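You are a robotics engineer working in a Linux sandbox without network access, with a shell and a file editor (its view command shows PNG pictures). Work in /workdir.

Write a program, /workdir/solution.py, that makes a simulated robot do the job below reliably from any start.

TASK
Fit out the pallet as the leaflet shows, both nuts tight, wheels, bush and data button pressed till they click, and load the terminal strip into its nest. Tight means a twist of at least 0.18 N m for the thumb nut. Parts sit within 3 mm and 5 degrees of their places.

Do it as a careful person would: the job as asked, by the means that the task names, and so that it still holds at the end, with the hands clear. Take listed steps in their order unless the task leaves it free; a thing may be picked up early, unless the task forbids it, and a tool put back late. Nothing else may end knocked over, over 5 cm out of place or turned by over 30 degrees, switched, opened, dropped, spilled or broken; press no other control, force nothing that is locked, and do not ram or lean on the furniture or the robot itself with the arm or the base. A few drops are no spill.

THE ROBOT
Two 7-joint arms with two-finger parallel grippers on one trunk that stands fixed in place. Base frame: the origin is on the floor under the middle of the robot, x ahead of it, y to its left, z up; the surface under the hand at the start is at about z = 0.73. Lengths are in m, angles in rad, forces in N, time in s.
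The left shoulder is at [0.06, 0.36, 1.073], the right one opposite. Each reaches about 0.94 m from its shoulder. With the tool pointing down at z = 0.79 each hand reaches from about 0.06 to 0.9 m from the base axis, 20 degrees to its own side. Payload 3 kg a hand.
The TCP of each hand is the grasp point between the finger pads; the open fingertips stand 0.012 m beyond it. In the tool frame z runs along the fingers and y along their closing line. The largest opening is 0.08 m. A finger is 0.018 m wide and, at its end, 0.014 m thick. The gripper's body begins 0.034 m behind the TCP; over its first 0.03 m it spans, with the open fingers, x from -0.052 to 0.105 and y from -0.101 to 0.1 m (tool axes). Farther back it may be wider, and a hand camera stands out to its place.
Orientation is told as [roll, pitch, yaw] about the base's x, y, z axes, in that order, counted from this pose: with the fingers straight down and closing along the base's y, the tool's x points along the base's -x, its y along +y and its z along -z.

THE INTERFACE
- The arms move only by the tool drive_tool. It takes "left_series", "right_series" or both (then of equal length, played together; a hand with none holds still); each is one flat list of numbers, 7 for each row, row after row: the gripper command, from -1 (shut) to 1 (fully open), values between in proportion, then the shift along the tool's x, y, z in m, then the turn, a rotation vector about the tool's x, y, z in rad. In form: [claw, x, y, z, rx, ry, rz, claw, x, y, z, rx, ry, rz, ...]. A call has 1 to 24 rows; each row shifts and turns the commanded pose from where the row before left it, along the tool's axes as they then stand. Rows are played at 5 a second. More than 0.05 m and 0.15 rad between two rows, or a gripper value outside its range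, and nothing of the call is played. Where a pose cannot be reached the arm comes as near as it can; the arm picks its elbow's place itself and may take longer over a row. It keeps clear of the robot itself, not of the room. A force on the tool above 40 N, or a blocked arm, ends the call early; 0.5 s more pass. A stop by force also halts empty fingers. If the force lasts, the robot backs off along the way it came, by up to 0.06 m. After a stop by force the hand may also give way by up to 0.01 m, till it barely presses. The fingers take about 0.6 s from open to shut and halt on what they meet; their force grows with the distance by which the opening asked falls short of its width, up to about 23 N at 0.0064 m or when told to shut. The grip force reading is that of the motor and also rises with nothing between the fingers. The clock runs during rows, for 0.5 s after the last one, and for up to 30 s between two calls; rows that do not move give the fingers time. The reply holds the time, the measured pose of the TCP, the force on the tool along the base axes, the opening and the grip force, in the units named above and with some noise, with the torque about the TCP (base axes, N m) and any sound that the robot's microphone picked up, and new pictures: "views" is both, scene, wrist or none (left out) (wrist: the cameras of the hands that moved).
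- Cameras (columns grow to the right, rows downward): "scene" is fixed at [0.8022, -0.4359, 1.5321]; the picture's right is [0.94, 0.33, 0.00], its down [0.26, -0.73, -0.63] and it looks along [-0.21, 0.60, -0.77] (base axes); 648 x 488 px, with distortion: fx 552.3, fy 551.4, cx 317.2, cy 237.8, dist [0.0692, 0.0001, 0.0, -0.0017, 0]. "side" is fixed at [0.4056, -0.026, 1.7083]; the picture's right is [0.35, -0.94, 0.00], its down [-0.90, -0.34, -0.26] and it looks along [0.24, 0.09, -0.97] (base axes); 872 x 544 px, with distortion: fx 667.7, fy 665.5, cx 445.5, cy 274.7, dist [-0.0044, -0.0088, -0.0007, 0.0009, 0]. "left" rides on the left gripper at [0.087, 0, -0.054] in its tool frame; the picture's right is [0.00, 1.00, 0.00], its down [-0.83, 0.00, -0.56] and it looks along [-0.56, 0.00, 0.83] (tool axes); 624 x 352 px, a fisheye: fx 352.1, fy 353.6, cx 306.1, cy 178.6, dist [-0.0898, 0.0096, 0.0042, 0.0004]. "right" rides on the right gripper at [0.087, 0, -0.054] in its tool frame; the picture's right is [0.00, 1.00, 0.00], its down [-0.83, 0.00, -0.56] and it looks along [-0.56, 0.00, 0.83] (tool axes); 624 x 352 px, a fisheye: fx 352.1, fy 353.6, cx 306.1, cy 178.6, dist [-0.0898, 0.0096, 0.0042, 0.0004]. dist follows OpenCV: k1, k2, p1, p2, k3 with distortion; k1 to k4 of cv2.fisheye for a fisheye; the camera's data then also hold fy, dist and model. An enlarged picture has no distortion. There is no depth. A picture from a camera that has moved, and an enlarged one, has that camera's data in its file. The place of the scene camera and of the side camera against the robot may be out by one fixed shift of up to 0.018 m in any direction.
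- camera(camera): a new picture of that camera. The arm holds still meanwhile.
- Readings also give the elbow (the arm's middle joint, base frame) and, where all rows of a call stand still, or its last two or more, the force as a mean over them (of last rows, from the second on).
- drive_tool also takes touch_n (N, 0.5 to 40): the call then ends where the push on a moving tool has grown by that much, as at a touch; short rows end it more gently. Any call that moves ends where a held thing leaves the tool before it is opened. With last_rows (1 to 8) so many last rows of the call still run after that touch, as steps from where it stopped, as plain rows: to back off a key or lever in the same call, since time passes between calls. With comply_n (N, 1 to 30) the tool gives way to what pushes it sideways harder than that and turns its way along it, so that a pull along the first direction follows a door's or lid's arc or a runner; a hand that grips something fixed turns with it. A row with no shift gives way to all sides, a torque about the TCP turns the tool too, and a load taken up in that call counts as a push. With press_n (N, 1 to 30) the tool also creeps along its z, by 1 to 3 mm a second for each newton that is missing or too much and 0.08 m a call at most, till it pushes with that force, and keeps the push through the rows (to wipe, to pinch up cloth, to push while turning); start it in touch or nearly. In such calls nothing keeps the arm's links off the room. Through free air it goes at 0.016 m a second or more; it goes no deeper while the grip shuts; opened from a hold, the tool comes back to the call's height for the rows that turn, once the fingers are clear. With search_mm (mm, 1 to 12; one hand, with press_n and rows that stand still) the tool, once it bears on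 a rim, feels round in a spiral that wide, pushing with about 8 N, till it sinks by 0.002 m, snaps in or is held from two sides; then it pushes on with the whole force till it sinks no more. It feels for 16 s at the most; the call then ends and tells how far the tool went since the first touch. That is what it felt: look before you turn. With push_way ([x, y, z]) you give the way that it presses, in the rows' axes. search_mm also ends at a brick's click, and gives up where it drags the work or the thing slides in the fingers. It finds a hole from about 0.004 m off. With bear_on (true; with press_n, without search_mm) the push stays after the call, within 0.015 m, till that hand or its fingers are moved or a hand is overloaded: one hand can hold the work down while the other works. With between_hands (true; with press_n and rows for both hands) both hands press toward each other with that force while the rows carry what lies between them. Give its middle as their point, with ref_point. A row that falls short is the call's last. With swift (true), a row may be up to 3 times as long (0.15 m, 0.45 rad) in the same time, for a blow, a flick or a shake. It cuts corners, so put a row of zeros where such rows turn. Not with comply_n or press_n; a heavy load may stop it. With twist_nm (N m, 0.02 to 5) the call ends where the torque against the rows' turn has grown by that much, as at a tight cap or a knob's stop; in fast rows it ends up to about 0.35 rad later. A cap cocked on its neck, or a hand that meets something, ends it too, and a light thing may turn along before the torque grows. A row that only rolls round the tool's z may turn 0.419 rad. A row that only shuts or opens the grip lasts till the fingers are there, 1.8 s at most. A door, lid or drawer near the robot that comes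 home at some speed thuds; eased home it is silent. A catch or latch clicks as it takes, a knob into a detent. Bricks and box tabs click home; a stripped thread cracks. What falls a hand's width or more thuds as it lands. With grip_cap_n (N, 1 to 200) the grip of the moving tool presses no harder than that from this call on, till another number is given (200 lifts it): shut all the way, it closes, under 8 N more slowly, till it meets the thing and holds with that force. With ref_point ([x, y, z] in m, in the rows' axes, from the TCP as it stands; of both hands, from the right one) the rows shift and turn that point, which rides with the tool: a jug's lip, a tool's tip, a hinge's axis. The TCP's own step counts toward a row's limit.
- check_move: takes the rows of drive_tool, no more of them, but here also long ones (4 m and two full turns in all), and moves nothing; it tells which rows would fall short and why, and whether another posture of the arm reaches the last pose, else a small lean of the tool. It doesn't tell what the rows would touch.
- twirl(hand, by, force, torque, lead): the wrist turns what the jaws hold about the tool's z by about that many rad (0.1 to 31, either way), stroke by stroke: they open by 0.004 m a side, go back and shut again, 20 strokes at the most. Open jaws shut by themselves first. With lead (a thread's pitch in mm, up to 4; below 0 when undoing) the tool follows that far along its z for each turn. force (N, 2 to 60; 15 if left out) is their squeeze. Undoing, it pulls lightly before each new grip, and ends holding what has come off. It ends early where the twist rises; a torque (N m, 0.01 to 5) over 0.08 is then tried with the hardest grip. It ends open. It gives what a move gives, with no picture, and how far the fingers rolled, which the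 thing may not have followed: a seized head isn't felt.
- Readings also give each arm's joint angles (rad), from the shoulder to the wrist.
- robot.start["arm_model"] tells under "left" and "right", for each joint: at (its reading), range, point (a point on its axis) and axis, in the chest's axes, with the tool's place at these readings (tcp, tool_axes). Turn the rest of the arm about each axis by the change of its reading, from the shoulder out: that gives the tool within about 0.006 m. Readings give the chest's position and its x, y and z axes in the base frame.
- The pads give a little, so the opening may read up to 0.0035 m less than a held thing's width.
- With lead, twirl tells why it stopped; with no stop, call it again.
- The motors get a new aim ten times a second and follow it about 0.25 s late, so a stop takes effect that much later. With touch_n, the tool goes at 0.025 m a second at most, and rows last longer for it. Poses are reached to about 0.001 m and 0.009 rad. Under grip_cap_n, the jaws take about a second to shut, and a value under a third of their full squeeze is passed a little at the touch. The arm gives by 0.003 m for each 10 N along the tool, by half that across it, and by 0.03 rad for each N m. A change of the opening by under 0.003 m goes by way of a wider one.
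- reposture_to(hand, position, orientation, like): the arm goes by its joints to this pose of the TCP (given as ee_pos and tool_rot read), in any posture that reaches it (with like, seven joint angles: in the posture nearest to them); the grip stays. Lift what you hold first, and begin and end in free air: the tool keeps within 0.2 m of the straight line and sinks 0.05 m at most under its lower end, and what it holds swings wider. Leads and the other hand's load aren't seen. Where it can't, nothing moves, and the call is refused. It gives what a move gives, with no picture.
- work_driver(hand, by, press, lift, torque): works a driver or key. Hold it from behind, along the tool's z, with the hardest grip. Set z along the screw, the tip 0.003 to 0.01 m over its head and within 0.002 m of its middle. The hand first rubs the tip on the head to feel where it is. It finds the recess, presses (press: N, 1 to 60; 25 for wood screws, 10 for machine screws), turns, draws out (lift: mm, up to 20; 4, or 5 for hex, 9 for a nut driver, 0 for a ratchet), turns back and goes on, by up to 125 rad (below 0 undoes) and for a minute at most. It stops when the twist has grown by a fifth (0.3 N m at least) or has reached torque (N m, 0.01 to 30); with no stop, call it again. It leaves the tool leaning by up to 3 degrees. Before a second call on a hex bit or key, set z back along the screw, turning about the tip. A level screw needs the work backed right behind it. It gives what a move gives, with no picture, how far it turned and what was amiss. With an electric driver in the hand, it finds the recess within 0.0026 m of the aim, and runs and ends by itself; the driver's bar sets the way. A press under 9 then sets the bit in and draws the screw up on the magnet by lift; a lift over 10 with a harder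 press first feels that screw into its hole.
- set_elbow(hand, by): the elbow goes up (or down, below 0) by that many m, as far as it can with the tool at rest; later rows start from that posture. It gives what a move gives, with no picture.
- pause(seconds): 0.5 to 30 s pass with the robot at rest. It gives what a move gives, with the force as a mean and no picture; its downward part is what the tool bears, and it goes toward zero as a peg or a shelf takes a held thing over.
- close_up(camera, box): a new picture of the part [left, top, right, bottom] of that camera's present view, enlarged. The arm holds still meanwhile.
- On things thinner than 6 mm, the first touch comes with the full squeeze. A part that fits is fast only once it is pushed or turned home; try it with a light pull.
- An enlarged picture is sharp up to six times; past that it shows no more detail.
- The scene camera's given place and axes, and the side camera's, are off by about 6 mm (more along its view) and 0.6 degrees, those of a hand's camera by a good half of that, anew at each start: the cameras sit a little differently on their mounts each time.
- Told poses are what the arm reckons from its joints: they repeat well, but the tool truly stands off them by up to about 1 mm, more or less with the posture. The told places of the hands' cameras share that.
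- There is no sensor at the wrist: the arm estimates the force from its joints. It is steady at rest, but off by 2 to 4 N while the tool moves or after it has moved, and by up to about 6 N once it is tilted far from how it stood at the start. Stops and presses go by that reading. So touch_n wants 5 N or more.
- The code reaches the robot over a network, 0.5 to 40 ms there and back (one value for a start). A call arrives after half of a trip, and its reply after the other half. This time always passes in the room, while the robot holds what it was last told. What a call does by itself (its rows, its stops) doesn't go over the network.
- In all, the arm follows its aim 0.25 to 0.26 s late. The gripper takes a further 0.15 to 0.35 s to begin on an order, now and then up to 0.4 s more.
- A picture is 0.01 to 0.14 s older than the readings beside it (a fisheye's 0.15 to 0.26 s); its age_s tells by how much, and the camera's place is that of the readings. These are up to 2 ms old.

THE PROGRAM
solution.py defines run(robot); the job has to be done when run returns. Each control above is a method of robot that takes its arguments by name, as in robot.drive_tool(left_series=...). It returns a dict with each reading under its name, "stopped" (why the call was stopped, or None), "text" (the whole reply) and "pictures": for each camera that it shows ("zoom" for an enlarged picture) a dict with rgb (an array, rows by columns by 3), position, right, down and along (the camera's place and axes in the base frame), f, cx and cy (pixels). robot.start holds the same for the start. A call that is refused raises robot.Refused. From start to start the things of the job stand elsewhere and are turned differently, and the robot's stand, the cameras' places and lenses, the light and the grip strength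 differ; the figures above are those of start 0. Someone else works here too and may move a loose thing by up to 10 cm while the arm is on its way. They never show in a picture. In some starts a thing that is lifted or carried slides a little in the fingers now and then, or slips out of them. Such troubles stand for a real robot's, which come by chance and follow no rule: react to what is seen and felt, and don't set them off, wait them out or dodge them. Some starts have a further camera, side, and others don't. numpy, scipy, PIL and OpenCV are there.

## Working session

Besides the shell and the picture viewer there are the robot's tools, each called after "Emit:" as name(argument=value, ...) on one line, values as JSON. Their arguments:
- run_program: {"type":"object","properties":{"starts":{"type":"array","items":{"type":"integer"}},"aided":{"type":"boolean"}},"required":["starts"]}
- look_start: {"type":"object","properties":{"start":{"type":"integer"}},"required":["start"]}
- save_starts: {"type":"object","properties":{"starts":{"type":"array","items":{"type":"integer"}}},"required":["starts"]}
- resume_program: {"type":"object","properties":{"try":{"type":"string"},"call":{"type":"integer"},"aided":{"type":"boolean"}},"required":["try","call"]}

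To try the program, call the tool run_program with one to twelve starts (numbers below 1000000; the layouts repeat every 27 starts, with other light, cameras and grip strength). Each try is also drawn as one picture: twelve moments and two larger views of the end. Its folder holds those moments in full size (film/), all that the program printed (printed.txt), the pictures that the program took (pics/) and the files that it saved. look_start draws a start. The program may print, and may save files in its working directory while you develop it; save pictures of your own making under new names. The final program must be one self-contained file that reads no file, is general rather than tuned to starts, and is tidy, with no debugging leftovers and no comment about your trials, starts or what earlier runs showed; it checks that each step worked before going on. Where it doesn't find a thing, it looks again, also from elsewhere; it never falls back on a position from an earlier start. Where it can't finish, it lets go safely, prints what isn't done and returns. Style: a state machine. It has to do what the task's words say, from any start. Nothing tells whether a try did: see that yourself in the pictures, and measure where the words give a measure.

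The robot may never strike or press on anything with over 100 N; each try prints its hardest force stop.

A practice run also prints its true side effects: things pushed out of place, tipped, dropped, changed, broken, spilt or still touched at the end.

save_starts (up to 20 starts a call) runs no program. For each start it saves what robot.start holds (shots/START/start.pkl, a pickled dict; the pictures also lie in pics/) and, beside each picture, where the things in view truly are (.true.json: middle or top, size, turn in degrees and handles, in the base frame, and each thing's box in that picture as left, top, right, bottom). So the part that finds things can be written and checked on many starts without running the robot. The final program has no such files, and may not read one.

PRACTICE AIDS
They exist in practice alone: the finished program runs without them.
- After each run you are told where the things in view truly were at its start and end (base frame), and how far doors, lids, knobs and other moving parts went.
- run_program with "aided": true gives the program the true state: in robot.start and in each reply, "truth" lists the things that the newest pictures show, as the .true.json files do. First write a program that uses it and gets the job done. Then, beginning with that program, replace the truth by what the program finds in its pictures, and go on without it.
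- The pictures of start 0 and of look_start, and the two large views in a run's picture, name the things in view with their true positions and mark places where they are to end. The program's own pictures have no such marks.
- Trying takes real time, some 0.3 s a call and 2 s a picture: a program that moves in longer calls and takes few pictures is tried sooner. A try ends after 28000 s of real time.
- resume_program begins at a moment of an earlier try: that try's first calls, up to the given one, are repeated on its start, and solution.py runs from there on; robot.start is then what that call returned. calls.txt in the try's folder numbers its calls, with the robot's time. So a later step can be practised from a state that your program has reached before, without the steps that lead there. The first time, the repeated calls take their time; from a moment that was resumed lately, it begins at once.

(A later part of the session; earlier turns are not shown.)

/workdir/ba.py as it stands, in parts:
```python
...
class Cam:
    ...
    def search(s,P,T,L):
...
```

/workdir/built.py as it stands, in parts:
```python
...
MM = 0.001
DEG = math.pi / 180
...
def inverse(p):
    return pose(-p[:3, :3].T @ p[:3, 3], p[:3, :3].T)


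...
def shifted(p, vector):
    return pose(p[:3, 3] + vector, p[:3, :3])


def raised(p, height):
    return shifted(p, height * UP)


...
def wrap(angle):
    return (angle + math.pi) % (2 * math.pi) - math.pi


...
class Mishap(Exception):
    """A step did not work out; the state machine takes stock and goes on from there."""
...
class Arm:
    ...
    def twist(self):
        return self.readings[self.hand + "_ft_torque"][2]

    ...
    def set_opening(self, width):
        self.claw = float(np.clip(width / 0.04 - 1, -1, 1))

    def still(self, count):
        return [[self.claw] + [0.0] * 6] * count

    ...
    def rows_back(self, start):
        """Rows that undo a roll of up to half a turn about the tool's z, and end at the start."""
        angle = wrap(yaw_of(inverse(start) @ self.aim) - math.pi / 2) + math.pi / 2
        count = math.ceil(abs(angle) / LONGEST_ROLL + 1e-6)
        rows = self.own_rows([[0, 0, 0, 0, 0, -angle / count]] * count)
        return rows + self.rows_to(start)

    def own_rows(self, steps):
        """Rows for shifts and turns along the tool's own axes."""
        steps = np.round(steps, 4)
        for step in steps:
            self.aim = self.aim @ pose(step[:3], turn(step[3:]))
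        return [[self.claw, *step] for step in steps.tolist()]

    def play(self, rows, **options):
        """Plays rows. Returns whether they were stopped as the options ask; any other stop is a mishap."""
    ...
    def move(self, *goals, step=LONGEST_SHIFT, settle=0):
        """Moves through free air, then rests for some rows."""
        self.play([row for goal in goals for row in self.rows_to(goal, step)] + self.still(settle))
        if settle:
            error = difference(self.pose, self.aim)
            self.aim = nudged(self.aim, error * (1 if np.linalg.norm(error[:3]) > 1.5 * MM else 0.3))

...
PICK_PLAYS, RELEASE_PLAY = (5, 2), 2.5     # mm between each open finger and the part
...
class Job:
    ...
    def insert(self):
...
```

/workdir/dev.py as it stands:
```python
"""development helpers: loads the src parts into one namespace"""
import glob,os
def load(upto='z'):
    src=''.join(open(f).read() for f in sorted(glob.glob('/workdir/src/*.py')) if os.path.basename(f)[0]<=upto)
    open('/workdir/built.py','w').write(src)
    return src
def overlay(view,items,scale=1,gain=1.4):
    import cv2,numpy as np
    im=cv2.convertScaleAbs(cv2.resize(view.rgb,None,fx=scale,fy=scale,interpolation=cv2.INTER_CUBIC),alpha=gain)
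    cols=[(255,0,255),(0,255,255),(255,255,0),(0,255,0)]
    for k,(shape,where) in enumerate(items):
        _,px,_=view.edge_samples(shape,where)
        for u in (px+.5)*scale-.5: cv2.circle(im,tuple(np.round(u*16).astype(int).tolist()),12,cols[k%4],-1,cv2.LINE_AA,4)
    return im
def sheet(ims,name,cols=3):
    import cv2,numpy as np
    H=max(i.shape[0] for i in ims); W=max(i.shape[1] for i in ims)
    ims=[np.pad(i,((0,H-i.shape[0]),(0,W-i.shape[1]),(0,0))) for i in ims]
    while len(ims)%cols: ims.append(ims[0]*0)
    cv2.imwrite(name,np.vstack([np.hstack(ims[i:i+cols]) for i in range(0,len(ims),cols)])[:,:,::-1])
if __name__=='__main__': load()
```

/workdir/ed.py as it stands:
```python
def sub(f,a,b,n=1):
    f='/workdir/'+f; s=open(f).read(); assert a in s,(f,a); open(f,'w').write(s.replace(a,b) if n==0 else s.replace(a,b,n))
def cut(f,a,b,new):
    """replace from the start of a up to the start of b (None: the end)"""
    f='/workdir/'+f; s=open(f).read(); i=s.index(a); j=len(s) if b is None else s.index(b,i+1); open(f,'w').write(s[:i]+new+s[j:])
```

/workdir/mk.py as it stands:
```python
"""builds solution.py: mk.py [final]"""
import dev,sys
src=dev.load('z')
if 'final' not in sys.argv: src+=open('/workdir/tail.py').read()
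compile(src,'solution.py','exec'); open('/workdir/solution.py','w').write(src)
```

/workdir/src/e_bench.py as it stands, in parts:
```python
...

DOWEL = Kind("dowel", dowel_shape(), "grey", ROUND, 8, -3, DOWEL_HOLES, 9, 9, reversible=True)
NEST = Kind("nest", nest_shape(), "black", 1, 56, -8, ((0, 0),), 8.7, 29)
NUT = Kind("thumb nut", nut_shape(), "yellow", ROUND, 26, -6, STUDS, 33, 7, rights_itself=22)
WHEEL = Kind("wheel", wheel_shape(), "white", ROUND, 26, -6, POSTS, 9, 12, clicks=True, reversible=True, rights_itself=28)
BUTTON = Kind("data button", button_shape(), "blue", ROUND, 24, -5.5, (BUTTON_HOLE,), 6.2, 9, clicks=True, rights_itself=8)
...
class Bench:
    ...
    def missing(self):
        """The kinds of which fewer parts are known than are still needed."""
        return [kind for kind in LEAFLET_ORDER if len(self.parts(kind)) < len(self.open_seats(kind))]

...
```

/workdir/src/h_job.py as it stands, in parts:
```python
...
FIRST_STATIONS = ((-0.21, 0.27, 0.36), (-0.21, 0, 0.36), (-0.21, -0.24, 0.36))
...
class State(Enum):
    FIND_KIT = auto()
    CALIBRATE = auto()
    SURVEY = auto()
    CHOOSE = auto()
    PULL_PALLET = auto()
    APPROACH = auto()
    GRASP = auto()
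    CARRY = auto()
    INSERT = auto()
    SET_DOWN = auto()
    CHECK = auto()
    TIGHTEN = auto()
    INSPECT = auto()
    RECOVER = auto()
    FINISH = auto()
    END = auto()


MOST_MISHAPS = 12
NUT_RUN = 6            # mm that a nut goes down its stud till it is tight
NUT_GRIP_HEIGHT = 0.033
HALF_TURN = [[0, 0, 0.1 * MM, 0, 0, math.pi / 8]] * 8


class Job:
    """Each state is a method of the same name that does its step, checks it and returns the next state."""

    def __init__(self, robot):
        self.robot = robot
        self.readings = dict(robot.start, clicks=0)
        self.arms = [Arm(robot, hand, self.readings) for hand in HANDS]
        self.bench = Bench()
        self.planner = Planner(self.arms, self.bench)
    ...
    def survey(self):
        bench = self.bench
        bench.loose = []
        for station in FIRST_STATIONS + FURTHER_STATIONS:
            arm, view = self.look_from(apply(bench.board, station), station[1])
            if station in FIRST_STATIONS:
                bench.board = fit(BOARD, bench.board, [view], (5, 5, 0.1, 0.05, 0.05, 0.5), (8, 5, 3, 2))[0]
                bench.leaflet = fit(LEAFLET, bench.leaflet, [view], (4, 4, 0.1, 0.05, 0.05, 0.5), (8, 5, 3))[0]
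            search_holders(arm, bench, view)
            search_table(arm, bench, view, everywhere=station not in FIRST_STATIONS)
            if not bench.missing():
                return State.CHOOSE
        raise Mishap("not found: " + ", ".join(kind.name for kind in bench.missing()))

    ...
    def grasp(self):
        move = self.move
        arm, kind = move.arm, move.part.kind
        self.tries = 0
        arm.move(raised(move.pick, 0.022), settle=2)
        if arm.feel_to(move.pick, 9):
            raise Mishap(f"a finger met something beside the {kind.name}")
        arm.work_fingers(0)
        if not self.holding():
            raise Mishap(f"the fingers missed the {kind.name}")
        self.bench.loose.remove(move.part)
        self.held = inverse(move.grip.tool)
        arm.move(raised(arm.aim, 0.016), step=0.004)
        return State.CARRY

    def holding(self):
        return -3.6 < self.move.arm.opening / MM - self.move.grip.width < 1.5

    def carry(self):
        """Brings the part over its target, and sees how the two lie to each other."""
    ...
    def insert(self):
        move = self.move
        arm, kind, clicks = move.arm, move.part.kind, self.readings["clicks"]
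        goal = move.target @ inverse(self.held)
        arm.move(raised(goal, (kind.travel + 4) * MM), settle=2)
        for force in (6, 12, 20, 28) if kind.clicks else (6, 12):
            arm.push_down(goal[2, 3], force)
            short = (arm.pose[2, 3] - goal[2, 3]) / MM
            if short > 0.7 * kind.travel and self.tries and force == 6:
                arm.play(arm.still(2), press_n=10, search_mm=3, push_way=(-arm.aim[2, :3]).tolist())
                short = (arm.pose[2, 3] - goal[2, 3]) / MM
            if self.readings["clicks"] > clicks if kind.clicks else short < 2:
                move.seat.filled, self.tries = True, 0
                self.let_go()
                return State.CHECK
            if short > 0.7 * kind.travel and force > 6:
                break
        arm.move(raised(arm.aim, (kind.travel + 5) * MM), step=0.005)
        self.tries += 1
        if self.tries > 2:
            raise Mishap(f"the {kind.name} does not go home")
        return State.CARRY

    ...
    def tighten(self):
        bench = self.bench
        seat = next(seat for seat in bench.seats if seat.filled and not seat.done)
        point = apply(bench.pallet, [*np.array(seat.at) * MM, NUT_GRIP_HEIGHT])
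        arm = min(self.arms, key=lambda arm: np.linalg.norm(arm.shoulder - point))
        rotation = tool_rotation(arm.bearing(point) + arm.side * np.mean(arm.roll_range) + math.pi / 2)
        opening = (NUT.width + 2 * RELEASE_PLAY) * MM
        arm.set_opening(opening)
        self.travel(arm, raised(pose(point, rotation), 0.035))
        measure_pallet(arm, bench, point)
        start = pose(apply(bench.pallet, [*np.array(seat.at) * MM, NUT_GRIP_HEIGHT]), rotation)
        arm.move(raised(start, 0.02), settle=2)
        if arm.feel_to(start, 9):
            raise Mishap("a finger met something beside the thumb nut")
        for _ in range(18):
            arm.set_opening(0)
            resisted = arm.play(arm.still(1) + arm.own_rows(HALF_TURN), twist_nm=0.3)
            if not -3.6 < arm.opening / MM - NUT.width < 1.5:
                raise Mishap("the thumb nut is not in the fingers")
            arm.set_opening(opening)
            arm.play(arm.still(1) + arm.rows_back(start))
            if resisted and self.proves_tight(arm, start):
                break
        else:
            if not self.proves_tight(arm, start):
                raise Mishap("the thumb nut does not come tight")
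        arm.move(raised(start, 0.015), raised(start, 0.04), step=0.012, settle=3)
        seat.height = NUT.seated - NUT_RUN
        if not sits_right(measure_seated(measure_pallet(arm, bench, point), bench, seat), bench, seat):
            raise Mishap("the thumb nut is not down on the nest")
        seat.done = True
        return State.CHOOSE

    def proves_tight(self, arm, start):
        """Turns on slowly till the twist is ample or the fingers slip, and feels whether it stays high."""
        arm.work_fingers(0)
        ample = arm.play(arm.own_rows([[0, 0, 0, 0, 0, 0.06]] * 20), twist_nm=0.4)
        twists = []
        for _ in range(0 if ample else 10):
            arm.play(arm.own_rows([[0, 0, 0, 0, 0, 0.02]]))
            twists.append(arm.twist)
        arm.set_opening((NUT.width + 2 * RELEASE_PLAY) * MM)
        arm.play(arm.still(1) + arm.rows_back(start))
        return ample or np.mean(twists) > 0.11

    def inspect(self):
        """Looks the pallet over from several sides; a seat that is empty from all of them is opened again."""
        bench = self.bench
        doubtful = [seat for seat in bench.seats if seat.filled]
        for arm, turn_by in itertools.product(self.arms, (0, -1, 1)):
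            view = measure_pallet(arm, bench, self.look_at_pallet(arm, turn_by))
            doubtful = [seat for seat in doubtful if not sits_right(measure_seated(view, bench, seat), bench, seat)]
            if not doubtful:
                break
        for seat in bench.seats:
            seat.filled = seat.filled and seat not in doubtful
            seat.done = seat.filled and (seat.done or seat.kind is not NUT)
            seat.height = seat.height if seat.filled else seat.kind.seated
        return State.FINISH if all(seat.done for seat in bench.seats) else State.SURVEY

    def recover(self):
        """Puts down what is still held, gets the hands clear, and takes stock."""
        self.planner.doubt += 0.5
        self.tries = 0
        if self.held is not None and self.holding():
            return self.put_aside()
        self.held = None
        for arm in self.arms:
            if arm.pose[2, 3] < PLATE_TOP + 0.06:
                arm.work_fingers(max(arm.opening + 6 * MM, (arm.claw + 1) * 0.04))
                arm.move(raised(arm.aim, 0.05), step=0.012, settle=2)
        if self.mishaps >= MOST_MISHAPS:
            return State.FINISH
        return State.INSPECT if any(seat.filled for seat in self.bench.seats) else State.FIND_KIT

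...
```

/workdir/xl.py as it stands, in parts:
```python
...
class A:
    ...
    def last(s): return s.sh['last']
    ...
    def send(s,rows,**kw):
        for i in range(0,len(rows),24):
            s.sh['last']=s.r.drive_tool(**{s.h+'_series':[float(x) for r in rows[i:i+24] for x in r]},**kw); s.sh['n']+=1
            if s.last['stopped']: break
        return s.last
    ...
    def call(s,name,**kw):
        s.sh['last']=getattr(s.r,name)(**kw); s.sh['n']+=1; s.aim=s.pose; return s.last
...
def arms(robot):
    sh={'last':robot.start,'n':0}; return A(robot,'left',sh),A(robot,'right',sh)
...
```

View /workdir/runs/022_start0/film.png

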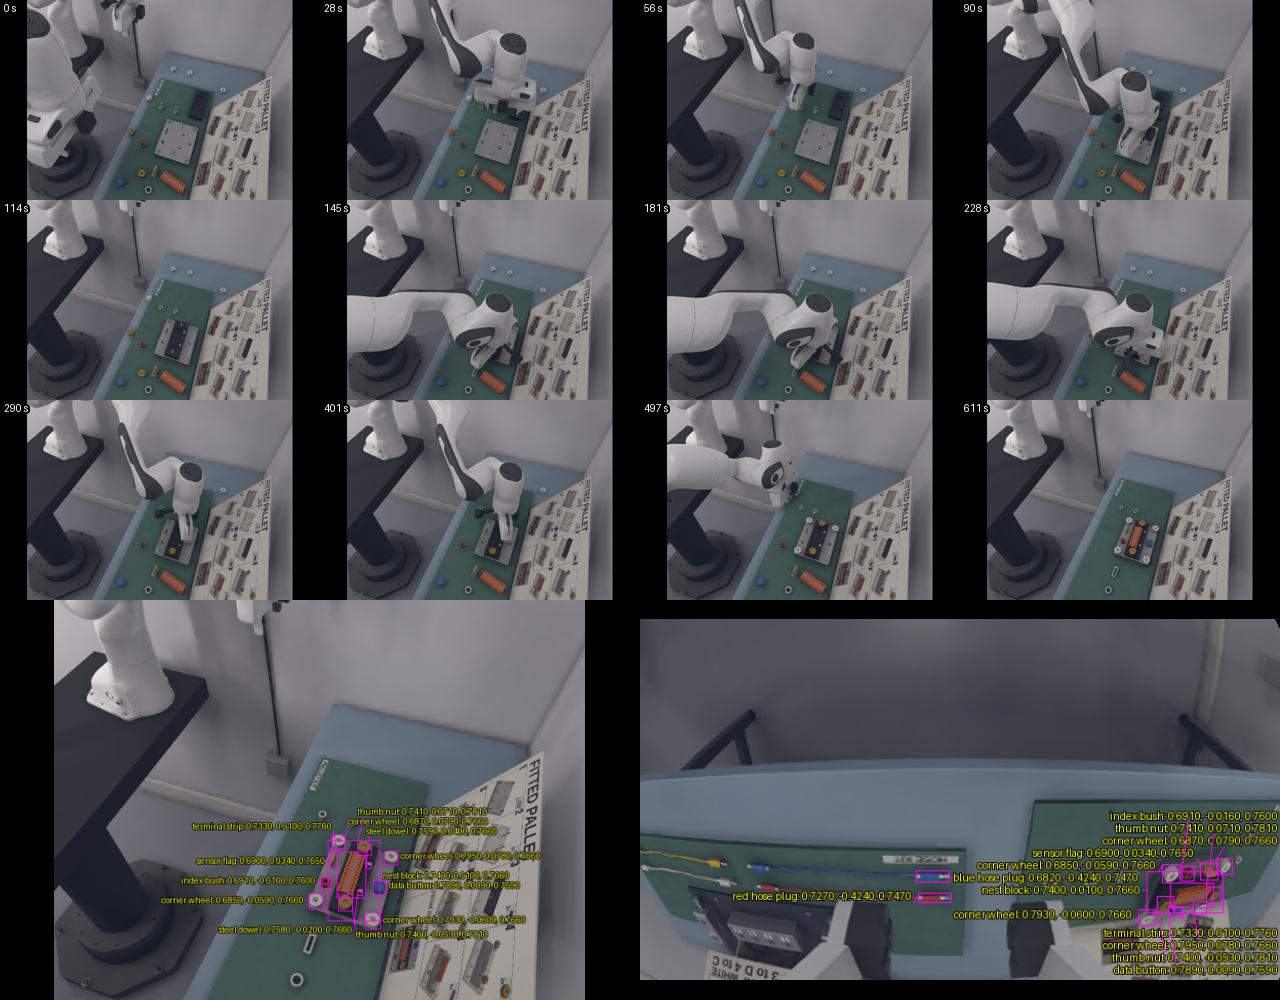

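```bash
cd /workdir; tail -n +150 runs/022_start0/log.txt | grep -v -E "CHOOSE|APPROACH|GRASP|CARRY|CHECK|'touch_n': 9|measure_pallet|target" | cut -c1-150 | sed 's/stopped in row.*hand): the force/STOP/' | head -70
```

```text
    [200] l {'twist_nm': 0.3} [740.1  71.5 789.8] F[-1.3  0.3  2.1] Tz -0.02 op 25.0 stopped in row 9 (left hand): the torque grew by the amount asked
    [203] l {'twist_nm': 0.4} [740.9  71.  790.5] F[-2.1  1.4  1.5] Tz -0.02 op 25.4 
    [215] l {'twist_nm': 0.3} [740.6  71.5 790.3] F[-0.1  2.1  1.9] Tz 0.09 op 25.0 stopped in row 5 (left hand): the torque grew by the amount asked;
    [218] l {'twist_nm': 0.4} [740.7  70.8 790.4] F[0.8 0.4 0.5] Tz 0.11 op 25.4 
    [230] l {'twist_nm': 0.3} [741.   70.8 790.5] F[0.1 2.1 1.2] Tz -0.11 op 25.1 stopped in row 5 (left hand): the torque grew by the amount asked; t
    [233] l {'twist_nm': 0.4} [740.6  71.5 790.6] F[-1.6 -0.8  2. ] Tz 0.11 op 25.2 
  p48 measure_seated: thumb nut 0.93 [ 0.2  0.  -1.1] [-0.2 -1.   0. ]
  wheel [693.6 404.2 735.8] tilt 0.0 yaw 0.0 left -> (-54, 69) cost 0.3 w 26.0 play 5 lean 0/0
  p49 look_again: 0.99 [ 0.9  0.4 -0. ] [-0.  0.  0.]
  p50 measure_held: [-0.   0.2  0. ] [ 0.3  1.2 -0. ] op 25.2 gf 22.7
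[255 p51] 436s cpu 21 INSERT
    [257] l {'touch_n': 6} [686.6  78.3 784.7] F[-1.3  0.1  1.4] Tz 0.15 op 25.2 STOP on the tool changed by as muc
    [258] l {'touch_n': 12} [686.4  78.5 774.7] F[-0.9  0.1  2.3] Tz 0.0 op 25.2 heard: snap | STOP on the tool cha
  p52 measure_seated: wheel 0.93 [-0.   0.1 -0.4] [ 0.3 -1.2  0. ]
  wheel [606.4 402.3 735.9] tilt 0.0 yaw 0.0 left -> (-54, -69) cost 0.3 w 26.0 play 5 lean 0/0
  p53 look_again: 0.99 [ 0.5  0.7 -0.1] [-0.  0.  0.]
  p54 measure_held: [-0.3  0.2  0.1] [0.2 1.3 0. ] op 25.2 gf 23.0
[270 p55] 457s cpu 22 INSERT
    [272] l {'touch_n': 6} [685.4 -59.6 785.3] F[-1.8  0.7  1.7] Tz 0.08 op 25.2 STOP on the tool changed by as muc
    [273] l {'touch_n': 12} [685.3 -59.6 774.3] F[-2.1  1.   2.3] Tz 0.06 op 25.2 heard: snap | STOP on the tool ch
  p56 measure_seated: wheel 0.82 [-0.1 -0.2 -0.2] [ 0.1 -1.2  0. ]
  wheel [866.2 343.8 735.9] tilt 0.0 yaw 0.0 left -> (54, 69) cost 1.8 w 26.0 play 5 lean 10/10
  p57 look_again: 0.99 [ 1.2 -0.4  0.1] [-0.  0.  0.]
  p58 measure_held: [ 0.1  0.1 -0.4] [-0.1  1.   0. ] op 25.1 gf 22.7
[285 p59] 478s cpu 22 INSERT
    [287] l {'touch_n': 6} [793.5  77.5 775.3] F[0.  0.3 2. ] Tz 0.07 op 25.1 heard: snap | STOP on the tool change
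  p60 measure_seated: wheel 0.93 [-0.2  0.1 -0.6] [ 0.1 -0.7  0. ]
  wheel [561.9 180.9 742.6] tilt 32.3 yaw -90.7 right -> (54, -69) cost 4.6 w 26.0 play 5 lean 12/20
  p61 look_again: 0.99 [-0.9 -0.4 -0.6] [0.1 1.2 0.1]
  p62 measure_held: [-0.   0.3  0.9] [-0.1 -0.  -0.1] op 25.0 gf 23.3
[301 p63] 505s cpu 23 INSERT
    [303] r {'touch_n': 6} [791.4 -59.9 787.9] F[-1.1 -2.4 -1.2] Tz 0.16 op 25.0 STOP on the tool changed by as mu
    [304] r {'touch_n': 12} [791.2 -59.9 777.2] F[-1.1  0.1 -0.3] Tz 0.24 op 25.0 heard: snap | STOP on the tool c
  p64 measure_seated: wheel 0.80 [ 0.2 -0.1  0.2] [ 0.4 -0.5  0. ]
  data button [ 604.5 -204.7  754.5] tilt 0.0 yaw 0.0 left -> (49, 0) cost 2.8 w 24.0 play 5 lean 10/10
  p65 identify: data button 0.76 [ 604.8 -204.5  755. ] tilt 0.0 yaw 0.0 from [ 604.5 -204.7]
  p65 look_again: 0.76 [0.3 0.1 0.5] [-0.  0.  0.]
  p66 measure_held: [0.7 0.2 0. ] [ 0.1  0.6 -0. ] op 22.7 gf 23.7
[317 p67] 533s cpu 25 INSERT
    [319] l {'touch_n': 6} [788.6   8.3 782.3] F[-1.9  0.3  3.1] Tz 0.01 op 22.7 STOP on the tool changed by as muc
    [320] l {'touch_n': 12} [788.3   9.  774.2] F[-5.3  0.3  3.3] Tz 0.16 op 22.6 heard: snap | STOP on the tool ch
  p68 measure_seated: data button 0.87 [ 0.3  0.  -0.1] [-0.  -0.3  0. ]
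  bush [623.  -51.7 754.7] tilt 0.0 yaw 0.0 left -> (-49.1, -26) cost 2.8 w 18.0 play 5 lean 20/20
  p69 look_again: 0.97 [ 0.4 -0.1 -0. ] [-0.6 -1.4 -0. ]
  p70 measure_held: [-0.8  0.2 -0.3] [ 0.2  4.5 -0.1] op 17.2 gf 23.2
[332 p71] 551s cpu 25 INSERT
    [334] l {'touch_n': 6} [689.3 -15.8 773.7] F[ 3.1 -1.7  0.8] Tz -0.03 op 17.2 heard: snap | STOP on the tool ch
  p72 measure_seated: bush 0.72 [ 0.2 -0.1  0.1] [-0.5 -1.7  0. ]
  flag [ 700.9 -129.8  757.2] tilt 0.0 yaw 0.4 right -> (-50, 24) cost 4.7 w 4.0 play 5 lean 0/0
  p73 look_again: 0.89 [-0.7 -1.8  0.2] [ 0.   0.  -0.4]
  p74 measure_held: [-0.5  0.1  0.1] [ 0.3 -0.8 -0.2] op 3.2 gf 23.2
[347 p75] 573s cpu 26 INSERT
    [349] r {'touch_n': 6} [690.4  33.1 782. ] F[ 0.  -0.8  0.5] Tz 0.14 op 3.2 STOP on the tool changed by as muc
  p76 measure_seated: flag 0.74 [-0.3 -0.1  0. ] [ 0.5  0.5 -0.9]
  terminal strip [ 771.7 -145.2  748.1] tilt 0.1 yaw 73.2 right -> (-7, 0) cost 2.3 w 30.0 play 5 lean 0/0
  p77 look_again: 0.99 [-1.1 -0.4  0.2] [ 0.1  0.  -0.2]
  p78 measure_held: [0.1 0.3 0.2] [ 0.1 -0.   0.1] op 29.3 gf 23.2
[361 p79] 594s cpu 26 INSERT
    [363] r {'touch_n': 6} [733.   10.1 788.6] F[ 0.2 -1.1  1.3] Tz 0.16 op 29.3 STOP on the tool changed by as mu
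  p80 measure_seated: terminal strip 0.90 [-0.1 -0.   1.1] [-0.5  0.1 -0. ]
[366 p80] 600s cpu 26 INSPECT
  p81 measure_seated: dowel 0.59 [-0.1  0.7 -0.4] [ 0.5 -0.3  0. ]
  p81 measure_seated: dowel 0.63 [-0.   0.7 -0.9] [ 0.8 -1.1  0. ]
  p81 measure_seated: nest 0.71 [-0.   0.8 -0.9] [-0.   0.3  0.1]
  p81 measure_seated: thumb nut 0.86 [-0.2 -0.2 -0.8] [-0.6 -1.1  0. ]
  p81 measure_seated: thumb nut 0.88 [ 0.4 -0.1 -1.4] [-0.2 -1.2  0. ]
  p81 measure_seated: wheel 0.92 [-0.1  0.1 -0.5] [ 0.  -1.5  0. ]
  p81 measure_seated: wheel 0.89 [-0.  -0.1 -0.7] [-1.1 -0.5  0. ]
  p81 measure_seated: wheel 0.81 [-0.2  0.  -0.1] [ 0.6 -0.9  0. ]
  p81 measure_seated: wheel 0.83 [-0.1  0.2 -0.2] [-0.7 -0.6  0. ]
```

```bash
cd /workdir && cut -c1-260 runs/019_start0/printed.txt | head -36; grep -h "^\[" runs/018_start0/printed.txt | cut -c1-150 | sed -n '12,26p'; python - <<'E'
import pickle
d=pickle.load(open('/workdir/shots/0/start.pkl','rb'))
print([k for k in d if k not in('pictures',)])
E
```

```text
      nut [(94.0, [0.742, 0.072, 0.781])]
tw 0.25 0.03 yaw -67.1 Tz 0.03 None None
      nut [(94.0, [0.742, 0.072, 0.781])]
tw 0.30 0.03 yaw -75.1 Tz -0.02 stopped in row 6 (left hand): the torque None
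      nut [(94.0, [0.742, 0.072, 0.781])]
tw 0.35 0.03 yaw -97.5 Tz 0.05 None None
      nut [(93.0, [0.742, 0.072, 0.781])]
tw 0.45 0.03 yaw -119.4 Tz 0.08 None None
      nut [(92.0, [0.742, 0.072, 0.781])]
tw 0.45 0.10 yaw -142.5 Tz 0.23 None None
      nut [(92.0, [0.742, 0.072, 0.781])]
tw 0.60 0.10 yaw -165.3 Tz 0.13 None None
      nut [(92.0, [0.742, 0.072, 0.781])]
[17] twirl [742.1  71.2 789.6] [  -0.11    0.   -148.28] F [-0.6  0.9  1.4] T [ 0.09 -0.11 -0.04] op 39.3 gf 0.0 fingers rolled: 1.501|strokes: 2
      nut [(91.0, [0.742, 0.072, 0.781])]
back 0.10 yaw -147.9 Tz 0.16 stopped in row 2 (left hand): the torque None
      nut [(91.0, [0.742, 0.072, 0.781])]
back 0.14 yaw -145.9 Tz 0.14 stopped in row 3 (left hand): the torque None
      nut [(91.0, [0.742, 0.072, 0.781])]
back 0.18 yaw -144.0 Tz 0.2 stopped in row 3 (left hand): the torque None
      nut [(91.0, [0.742, 0.072, 0.781])]
back 0.22 yaw -135.4 Tz -0.04 None None
      nut [(92.0, [0.742, 0.072, 0.781])]
fwd yaw -135.9 Tz 0.07 None None
fwd yaw -137.0 Tz 0.19 None None
fwd yaw -138.2 Tz 0.23 None None
fwd yaw -139.4 Tz 0.32 None None
fwd yaw -140.5 Tz 0.2 None None
fwd yaw -141.6 Tz 0.28 None None
fwd yaw -142.9 Tz 0.15 None None
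fwd yaw -144.2 Tz 0.22 None None
fwd yaw -145.0 Tz 0.2 None None
fwd yaw -146.3 Tz 0.17 None None
fwd yaw -147.8 Tz 0.13 None None
fwd yaw -148.6 Tz 0.16 None None
      nut [(90.0, [0.742, 0.072, 0.781])]
[26] turned 52.1 [742.4  71.5 791.7] [  -0.23    0.11 -160.2 ] F [-2.   1.   3.9] T [ 0.17 -0.13  0.04] op 24.7 gf 23.1 
[28] turned 57.6 [741.8  71.2 791.3] [  -0.11   -0.11 -160.6 ] F [-3.2  0.4  4.8] T [-0.05 -0.05  0.08] op 24.7 gf 23.3 
[30] turned 63.0 [742.6  71.6 789.6] [  -0.11    0.29 -160.43] F [-0.7  2.2  0.6] T [-0.06 -0.22 -0.03] op 24.7 gf 23.3 
[32] turned 67.9 [742.3  71.5 789.3] [  0.11   0.11 -44.81] F [-3.5  1.1  1.3] T [-0.18 -0.32  0.01] op 25.0 gf 22.4 stopped in row 5 (left hand): the
[33] still [742.3  71.5 789.3] [  0.11   0.11 -44.69] F [-3.5  1.2  1.3] T [-0.06 -0.4   0.19] op 24.8 gf 23.2 
[35] more [742.3  71.5 789.4] [  0.     0.11 -46.93] F [-3.5  1.2  2.3] T [ 0.05 -0.34  0.14] op 25.0 gf 23.6 
[36] more [742.3  71.5 789.4] [  0.    0.  -49.1] F [ 0.5 -0.2  0.9] T [ 0.09 -0.18  0.16] op 25.1 gf 22.9 
[37] more [742.3  71.5 789.4] [  0.     0.   -51.39] F [-1.6  0.3  2.3] T [ 0.13 -0.31  0.12] op 25.2 gf 23.4 
[38] more [742.4  71.5 789.4] [  0.     0.   -53.69] F [-3.1  0.8  2.7] T [ 0.06 -0.28 -0.05] op 25.2 gf 23.1 
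[40] more [742.4  71.5 789.5] [  0.     0.   -55.98] F [-1.3  0.1  1.7] T [ 0.01 -0.1   0.02] op 25.2 gf 23.2 
[41] more [742.4  71.5 789.5] [  0.     0.   -58.44] F [0.5 0.4 1.8] T [-0.08 -0.26  0.12] op 25.2 gf 22.6 
[42] more [742.4  71.4 789.5] [  0.     0.   -60.91] F [-0.9  0.7  1.6] T [ 0.   -0.27  0.03] op 25.2 gf 22.7 
[43] more [742.4  71.4 789.5] [  0.     0.   -63.03] F [-1.6  0.9  0.9] T [-0.03 -0.37 -0.06] op 25.1 gf 23.0 
[45] more [742.4  71.4 789.5] [  0.     0.   -69.79] F [-2.1  0.2  1.7] T [ 0.08 -0.37  0.04] op 24.7 gf 22.7 
[46] more [742.4  71.4 789.5] [  0.    0.  -76.6] F [-3.1  0.2  1.4] T [ 0.01 -0.39  0.12] op 25.0 gf 23.0 
['stopped', 'text', 'time_s', 'left_ee_pos', 'left_tool_rot', 'left_wrist_force', 'left_ft_torque', 'left_opening', 'left_finger_force', 'left_joint angles', 'left_elbow', 'right_ee_pos', 'right_tool_rot', 'right_wrist_force', 'right_ft_torque', 'right_opening', 'right_finger_force', 'right_joint angles', 'right_elbow', 'chest position', 'chest axes', 'arm_model']
```

```bash
cd /workdir && cat > solution.py <<'E'
import sys; sys.path.insert(0,'/workdir')
from xl import *
def run(robot):
    L,R=arms(robot); f=open('log.txt','w'); W=0.031/0.04-1
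    def P(*a): print(*a,file=f,flush=True)
    yaw=lambda: L.last['left_tool_rot'][2]/DEG
    tz=lambda: L.last['left_ft_torque'][2]
    def nut():
        t=[t for t in L.last.get('truth',[]) if 'nut' in t['name'] and t['centre'][2]>0.77 and t['centre'][1]>0]
        return (t[0]['yaw'],t[0]['centre'][2]) if t else None
    def roll(g,a,n,**k): return L.send([[g,0,0,0,0,0,a]]*n,**k)
    y0=yaw()
    def back():
        a=wrap((y0-yaw())*DEG-1.5)+1.5; n=int(abs(a)/0.38)+1; L.send([[W,0,0,0,0,0,0]]+[[W,0,0,0,0,0,-a/n]]*n)
    roll(-1,0,1); roll(-1,0.2,5)
    b=[]
    for i in range(64):
        roll(-1,2*DEG,1,views='wrist' if i%2 else 'none'); b.append(tz())
        if i%2: P('ramp %.0f'%(y0-yaw()),b[-2:],'op %.1f'%(L.opening*1e3),nut())
    back()
    for step,n in ((0.06,20),(0.39,6)):
        for tw in (0.03,0.06,0.1,0.14,0.18):
            r=roll(W,step,n,twist_nm=tw); P('open',step,tw,bool(r['stopped']),'%.0f'%(y0-yaw())); back()
    for step,n in ((0.06,20),(0.39,6)):
        for tw in (0.18,0.22,0.26,0.3,0.34,0.4,0.5):
            roll(-1,0,1); r=roll(-1,step,n,twist_nm=tw,views='wrist'); P('shut',step,tw,bool(r['stopped']),'%.0f'%(y0-yaw()),tz(),nut()); back()
    for k in range(2):
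        r=L.call('twirl',hand='left',by=3,lead=1.0,force=25,torque=0.25+0.2*k); P('twirl',[x for x in r['text'].split('\n') if not re.match('time|left|right|chest|truth',x)]); roll(W,0,1,views='wrist'); P(nut())
E
```

```text
(no output)
```

Emit:
resume_program(try="022_start0", call=184, aided=true)

```text
start 0: the program ran to its end; ended at 559 s after 133 calls; force stops 0; side effects: none; picture: runs/023_start0/film.png
truly, at the start (base frame, m): steel dowel middle [0.63, 0.145, 0.758], turned -90.0 degrees; steel dowel middle [0.695, 0.145, 0.758], turned -90.0 degrees; nest block middle [0.78, 0.215, 0.748], turned -90.0 degrees; sensor flag middle [0.7, -0.13, 0.757], turned -90.0 degrees; terminal strip middle [0.77, -0.144, 0.748], turned -17.0 degrees; corner wheel middle [0.867, 0.344, 0.736], turned 55.0 degrees; corner wheel middle [0.694, 0.405, 0.736], turned -44.0 degrees; corner wheel middle [0.607, 0.403, 0.736], turned 102.0 degrees; corner wheel middle [0.562, 0.181, 0.742], turned 148.0 degrees; thumb nut middle [0.659, -0.153, 0.747], turned 78.0 degrees; thumb nut middle [0.554, -0.008, 0.738], turned 100.0 degrees; index bush middle [0.622, -0.051, 0.75], turned 171.0 degrees; data button middle [0.604, -0.204, 0.75], turned 3.0 degrees; blue hose plug middle [0.682, -0.424, 0.747], turned -112.0 degrees; red hose plug middle [0.727, -0.424, 0.747], turned -112.0 degrees; pallet kit board middle [0.7, 0.01, 0.741], turned -90.0 degrees
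truly, at the end (base frame, m): steel dowel middle [0.762, 0.04, 0.766], turned -107.0 degrees; steel dowel middle [0.761, -0.02, 0.766], turned -102.0 degrees; nest block middle [0.743, 0.011, 0.766], turned -91.0 degrees; sensor flag middle [0.702, -0.13, 0.757], turned -90.0 degrees; terminal strip middle [0.772, -0.144, 0.748], turned -17.0 degrees; corner wheel middle [0.867, 0.344, 0.736], turned 55.0 degrees; corner wheel middle [0.694, 0.405, 0.736], turned -44.0 degrees; corner wheel middle [0.607, 0.403, 0.736], turned 102.0 degrees; corner wheel middle [0.563, 0.182, 0.741], turned 151.0 degrees; thumb nut middle [0.742, -0.052, 0.781], turned 47.0 degrees; thumb nut middle [0.744, 0.072, 0.781], turned 65.0 degrees; index bush middle [0.625, -0.051, 0.75], turned 171.0 degrees; data button middle [0.606, -0.204, 0.75], turned 3.0 degrees; pallet plate middle [0.743, 0.01, 0.763], turned -91.0 degrees; pallet kit board middle [0.703, 0.01, 0.741], turned -90.0 degrees; pallet leaflet middle [0.934, 0.01, 0.863], turned -90.0 degrees
```

```bash
cd /workdir; cat runs/023*/log.txt
```

```text
ramp 61 [0.18, 0.13] op 25.2 (76.0, 0.781)
ramp 65 [0.17, 0.2] op 25.4 (75.0, 0.781)
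ramp 69 [0.13, 0.04] op 25.4 (75.0, 0.781)
ramp 74 [0.05, 0.11] op 25.2 (75.0, 0.781)
ramp 78 [0.1, -0.05] op 25.0 (75.0, 0.781)
ramp 81 [-0.04, 0.01] op 24.7 (75.0, 0.781)
ramp 85 [0.28, 0.35] op 24.7 (75.0, 0.781)
ramp 89 [0.22, 0.07] op 25.0 (74.0, 0.781)
ramp 93 [0.12, 0.02] op 25.2 (74.0, 0.781)
ramp 97 [0.04, 0.07] op 25.4 (74.0, 0.781)
ramp 101 [0.11, -0.05] op 25.4 (74.0, 0.781)
ramp 105 [0.0, -0.01] op 25.1 (74.0, 0.781)
ramp 110 [0.04, -0.07] op 24.8 (74.0, 0.781)
ramp 113 [0.04, 0.08] op 24.7 (74.0, 0.781)
ramp 117 [0.23, 0.24] op 24.8 (73.0, 0.781)
ramp 121 [0.31, 0.18] op 25.0 (73.0, 0.781)
ramp 125 [0.24, 0.19] op 25.4 (73.0, 0.781)
ramp 129 [0.14, 0.2] op 25.4 (72.0, 0.781)
ramp 133 [0.09, 0.09] op 25.4 (72.0, 0.781)
ramp 138 [0.12, 0.03] op 25.1 (72.0, 0.781)
ramp 142 [-0.09, -0.05] op 24.8 (72.0, 0.781)
ramp 145 [0.1, 0.14] op 24.7 (72.0, 0.781)
ramp 149 [0.29, 0.17] op 24.8 (72.0, 0.781)
ramp 153 [0.18, 0.23] op 25.1 (71.0, 0.781)
ramp 157 [0.17, 0.17] op 25.4 (71.0, 0.781)
ramp 161 [0.14, 0.03] op 25.4 (71.0, 0.781)
ramp 165 [0.09, 0.07] op 25.4 (71.0, 0.781)
ramp 169 [0.04, 0.1] op 25.0 (71.0, 0.781)
ramp 174 [-0.17, 0.03] op 24.7 (71.0, 0.781)
ramp 177 [0.03, 0.22] op 24.7 (71.0, 0.781)
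ramp 181 [0.23, 0.32] op 25.0 (71.0, 0.781)
ramp 185 [0.19, 0.26] op 25.1 (70.0, 0.781)
open 0.06 0.03 True 2
open 0.06 0.06 True 68
open 0.06 0.1 False 69
open 0.06 0.14 False 69
open 0.06 0.18 False 69
open 0.39 0.03 True 127
open 0.39 0.06 False 134
open 0.39 0.1 False 134
open 0.39 0.14 False 134
open 0.39 0.18 False 134
shut 0.06 0.18 True 0 -0.08 (70.0, 0.781)
shut 0.06 0.22 False 68 0.11 (69.0, 0.781)
shut 0.06 0.26 True 30 -0.05 (69.0, 0.781)
shut 0.06 0.3 True 4 -0.01 (69.0, 0.781)
shut 0.06 0.34 True 1 0.04 (69.0, 0.781)
shut 0.06 0.4 False 69 0.08 (68.0, 0.781)
shut 0.06 0.5 False 69 0.17 (67.0, 0.781)
shut 0.39 0.18 True 5 0.1 (67.0, 0.781)
shut 0.39 0.22 True 2 0.17 (67.0, 0.781)
shut 0.39 0.26 True 6 0.14 (69.0, 0.781)
shut 0.39 0.3 False 135 0.07 (69.0, 0.781)
shut 0.39 0.34 False 134 0.17 (68.0, 0.781)
shut 0.39 0.4 False 134 0.01 (68.0, 0.781)
shut 0.39 0.5 False 134 -0.03 (67.0, 0.781)
twirl ['fingers rolled: 1.676', 'strokes: 4', 'stopped: the twist at the wrist rose to the torque asked for']
(67.0, 0.781)
twirl ['fingers rolled: 3.002', 'strokes: 3']
(65.0, 0.781)
```

```bash
cd /workdir && ls runs/022_start0/film | head -5 && python - <<'E'
from ed import *
cut('src/h_job.py','        for _ in range(18):','        arm.move(raised(start, 0.015), raised(start, 0.04)','''        if not any(self.stroke(arm, start, RUNNING_STROKE, 0.25) for _ in range(18)):
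            raise Mishap("the thumb nut does not come to a stop")
        if not any(self.stroke(arm, start, PROVING_STROKE, twist) for twist in PROVING_TWISTS):
            raise Mishap("the thumb nut does not come tight")
''')
cut('src/h_job.py','    def proves_tight(','    def inspect(','''    @staticmethod
    def stroke(arm, start, steps, twist):
        """Grips the nut, turns it, lets go and turns back. Returns whether it stood up to that twist."""
        arm.set_opening(0)
        stood = arm.play(arm.still(1) + arm.own_rows(steps), twist_nm=twist)
        gripped = is_held(arm, NUT.width)
        arm.set_opening(NUT_OPENING)
        arm.play(arm.still(1) + arm.rows_back(start))
        if not gripped:
            raise Mishap("the thumb nut is not in the fingers")
        return stood

''')
cut('src/h_job.py','NUT_RUN = 6','class Job','''NUT_RUN = 6  # mm that a nut goes down its stud till it is tight
NUT_GRIP_HEIGHT = 0.0327
NUT_OPENING = (NUT.width + 2 * RELEASE_PLAY) * MM
RUNNING_STROKE = [[0, 0, 0.1 * MM, 0, 0, math.pi / 8]] * 8
PROVING_STROKE = [[0, 0, 0, 0, 0, 0.08]] * 20
PROVING_TWISTS = (0.32, 0.29, 0.27, 0.25, 0.24, 0.23)  # the wrist may read up to 0.05 N m too much


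def is_held(arm, width):
    return -3.6 < arm.opening / MM - width < 1.5


''')
sub('src/h_job.py','''        opening = (NUT.width + 2 * RELEASE_PLAY) * MM
        arm.set_opening(opening)
''','''        arm.set_opening(NUT_OPENING)
''')
sub('src/h_job.py','''    def holding(self):
        return -3.6 < self.move.arm.opening / MM - self.move.grip.width < 1.5

''','')
sub('src/h_job.py','''        if not self.holding():
            raise Mishap(f"the fingers missed the {kind.name}")
        self.bench.loose.remove(move.part)
        self.held = inverse(move.grip.tool)
''','''        if not is_held(arm, move.grip.width):
            raise Mishap(f"the fingers missed the {kind.name}")
        self.bench.loose.remove(move.part)
        self.held = shifted(inverse(move.grip.tool), (inverse(arm.pose) @ move.pick)[:3, 3] * [1, 0, 1])
''')
sub('src/h_job.py','''        if not self.holding():
            raise Mishap(f"the {kind.name} slipped''','''        if not is_held(arm, move.grip.width):
            raise Mishap(f"the {kind.name} slipped''')
sub('src/h_job.py','self.held is not None and self.holding()','self.held is not None and is_held(self.move.arm, self.move.grip.width)')
sub('src/h_job.py','''            if not bench.missing():
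                return State.CHOOSE''','''            if not bench.missing() and station not in FIRST_STATIONS[:-1]:
                return State.CHOOSE''')
sub('src/e_bench.py','DOWEL_HOLES, 9, 9','DOWEL_HOLES, 8.4, 9')
sub('src/e_bench.py','((0, 0),), 8.7, 29','((0, 0),), 8.1, 29')
sub('src/e_bench.py','STUDS, 33, 7','STUDS, 32.3, 7')
sub('src/e_bench.py','POSTS, 9, 12','POSTS, 8.7, 12')
E
cat > lg.py <<'E'
"""compact summary of logs: lg.py RUN [start]"""
import sys,glob,re
for d in sorted(glob.glob(f'/workdir/runs/{sys.argv[1]}_start*'),key=lambda d:int(d.split('start')[1])):
    if len(sys.argv)>2 and d.split('start')[1] not in sys.argv[2:]: continue
    T=open(d+'/log.txt').read(); out=[]
    gf=re.findall(r'gf ([\d.]+)',T)
    for blk in re.split(r'\n(?=\[\d+ p)',T):
        m=re.match(r'\[(\d+) p(\d+)\].* (\w+)$',blk.split('\n')[0])
        if not m: continue
        n,st=m[1],m[3]
        if st=='CHOOSE':
            k=re.search(r'\n  ([a-z ]+) \[.*(left|right) -> (\S+).*lean (\d+)/(\d+)',blk)
            if k: out.append(k[1].split()[-1][:3]+k[2][0].upper()+('*' if k[3]=='spot' else '')+(f'({k[4]}/{k[5]})' if max(int(k[4]),int(k[5]))>25 else ''))
        if st=='INSERT':
            f=re.findall(r"touch_n': (\d+)",blk); out.append(':'+(f[-1] if f else '?')+('S' if 'search_mm' in blk else ''))
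        if st=='TIGHTEN': out.append('T%d/%s'%(len(re.findall("twist_nm",blk)),re.findall(r"twist_nm': ([\d.]+)",blk)[-1:]))
        if st in('PULL_PALLET','SURVEY','INSPECT','RECOVER'): out.append(st[:4])
        for x in re.findall(r'MISHAP (.*)',blk): out.append(f'<<{n} {st}: {x[:90]}>>')
        for x in re.findall(r'heard: (\w+)',blk):
            if x!='snap': out.append(f'!{x}@{n}')
        if 'Traceback' in blk: out.append('CRASH '+blk[-400:])
    print(d.split('_')[-1],'gf',gf[:1],' '.join(out).replace(' :',':'))
E
python mock.py 0 0 2>&1 | tail -3; python mk.py
```

```text
00_0s.png
01_28s.png
02_56s.png
03_90s.png
04_114s.png
The pallet is fitted out.
0 sim 394s calls 194 cpu 3s
```

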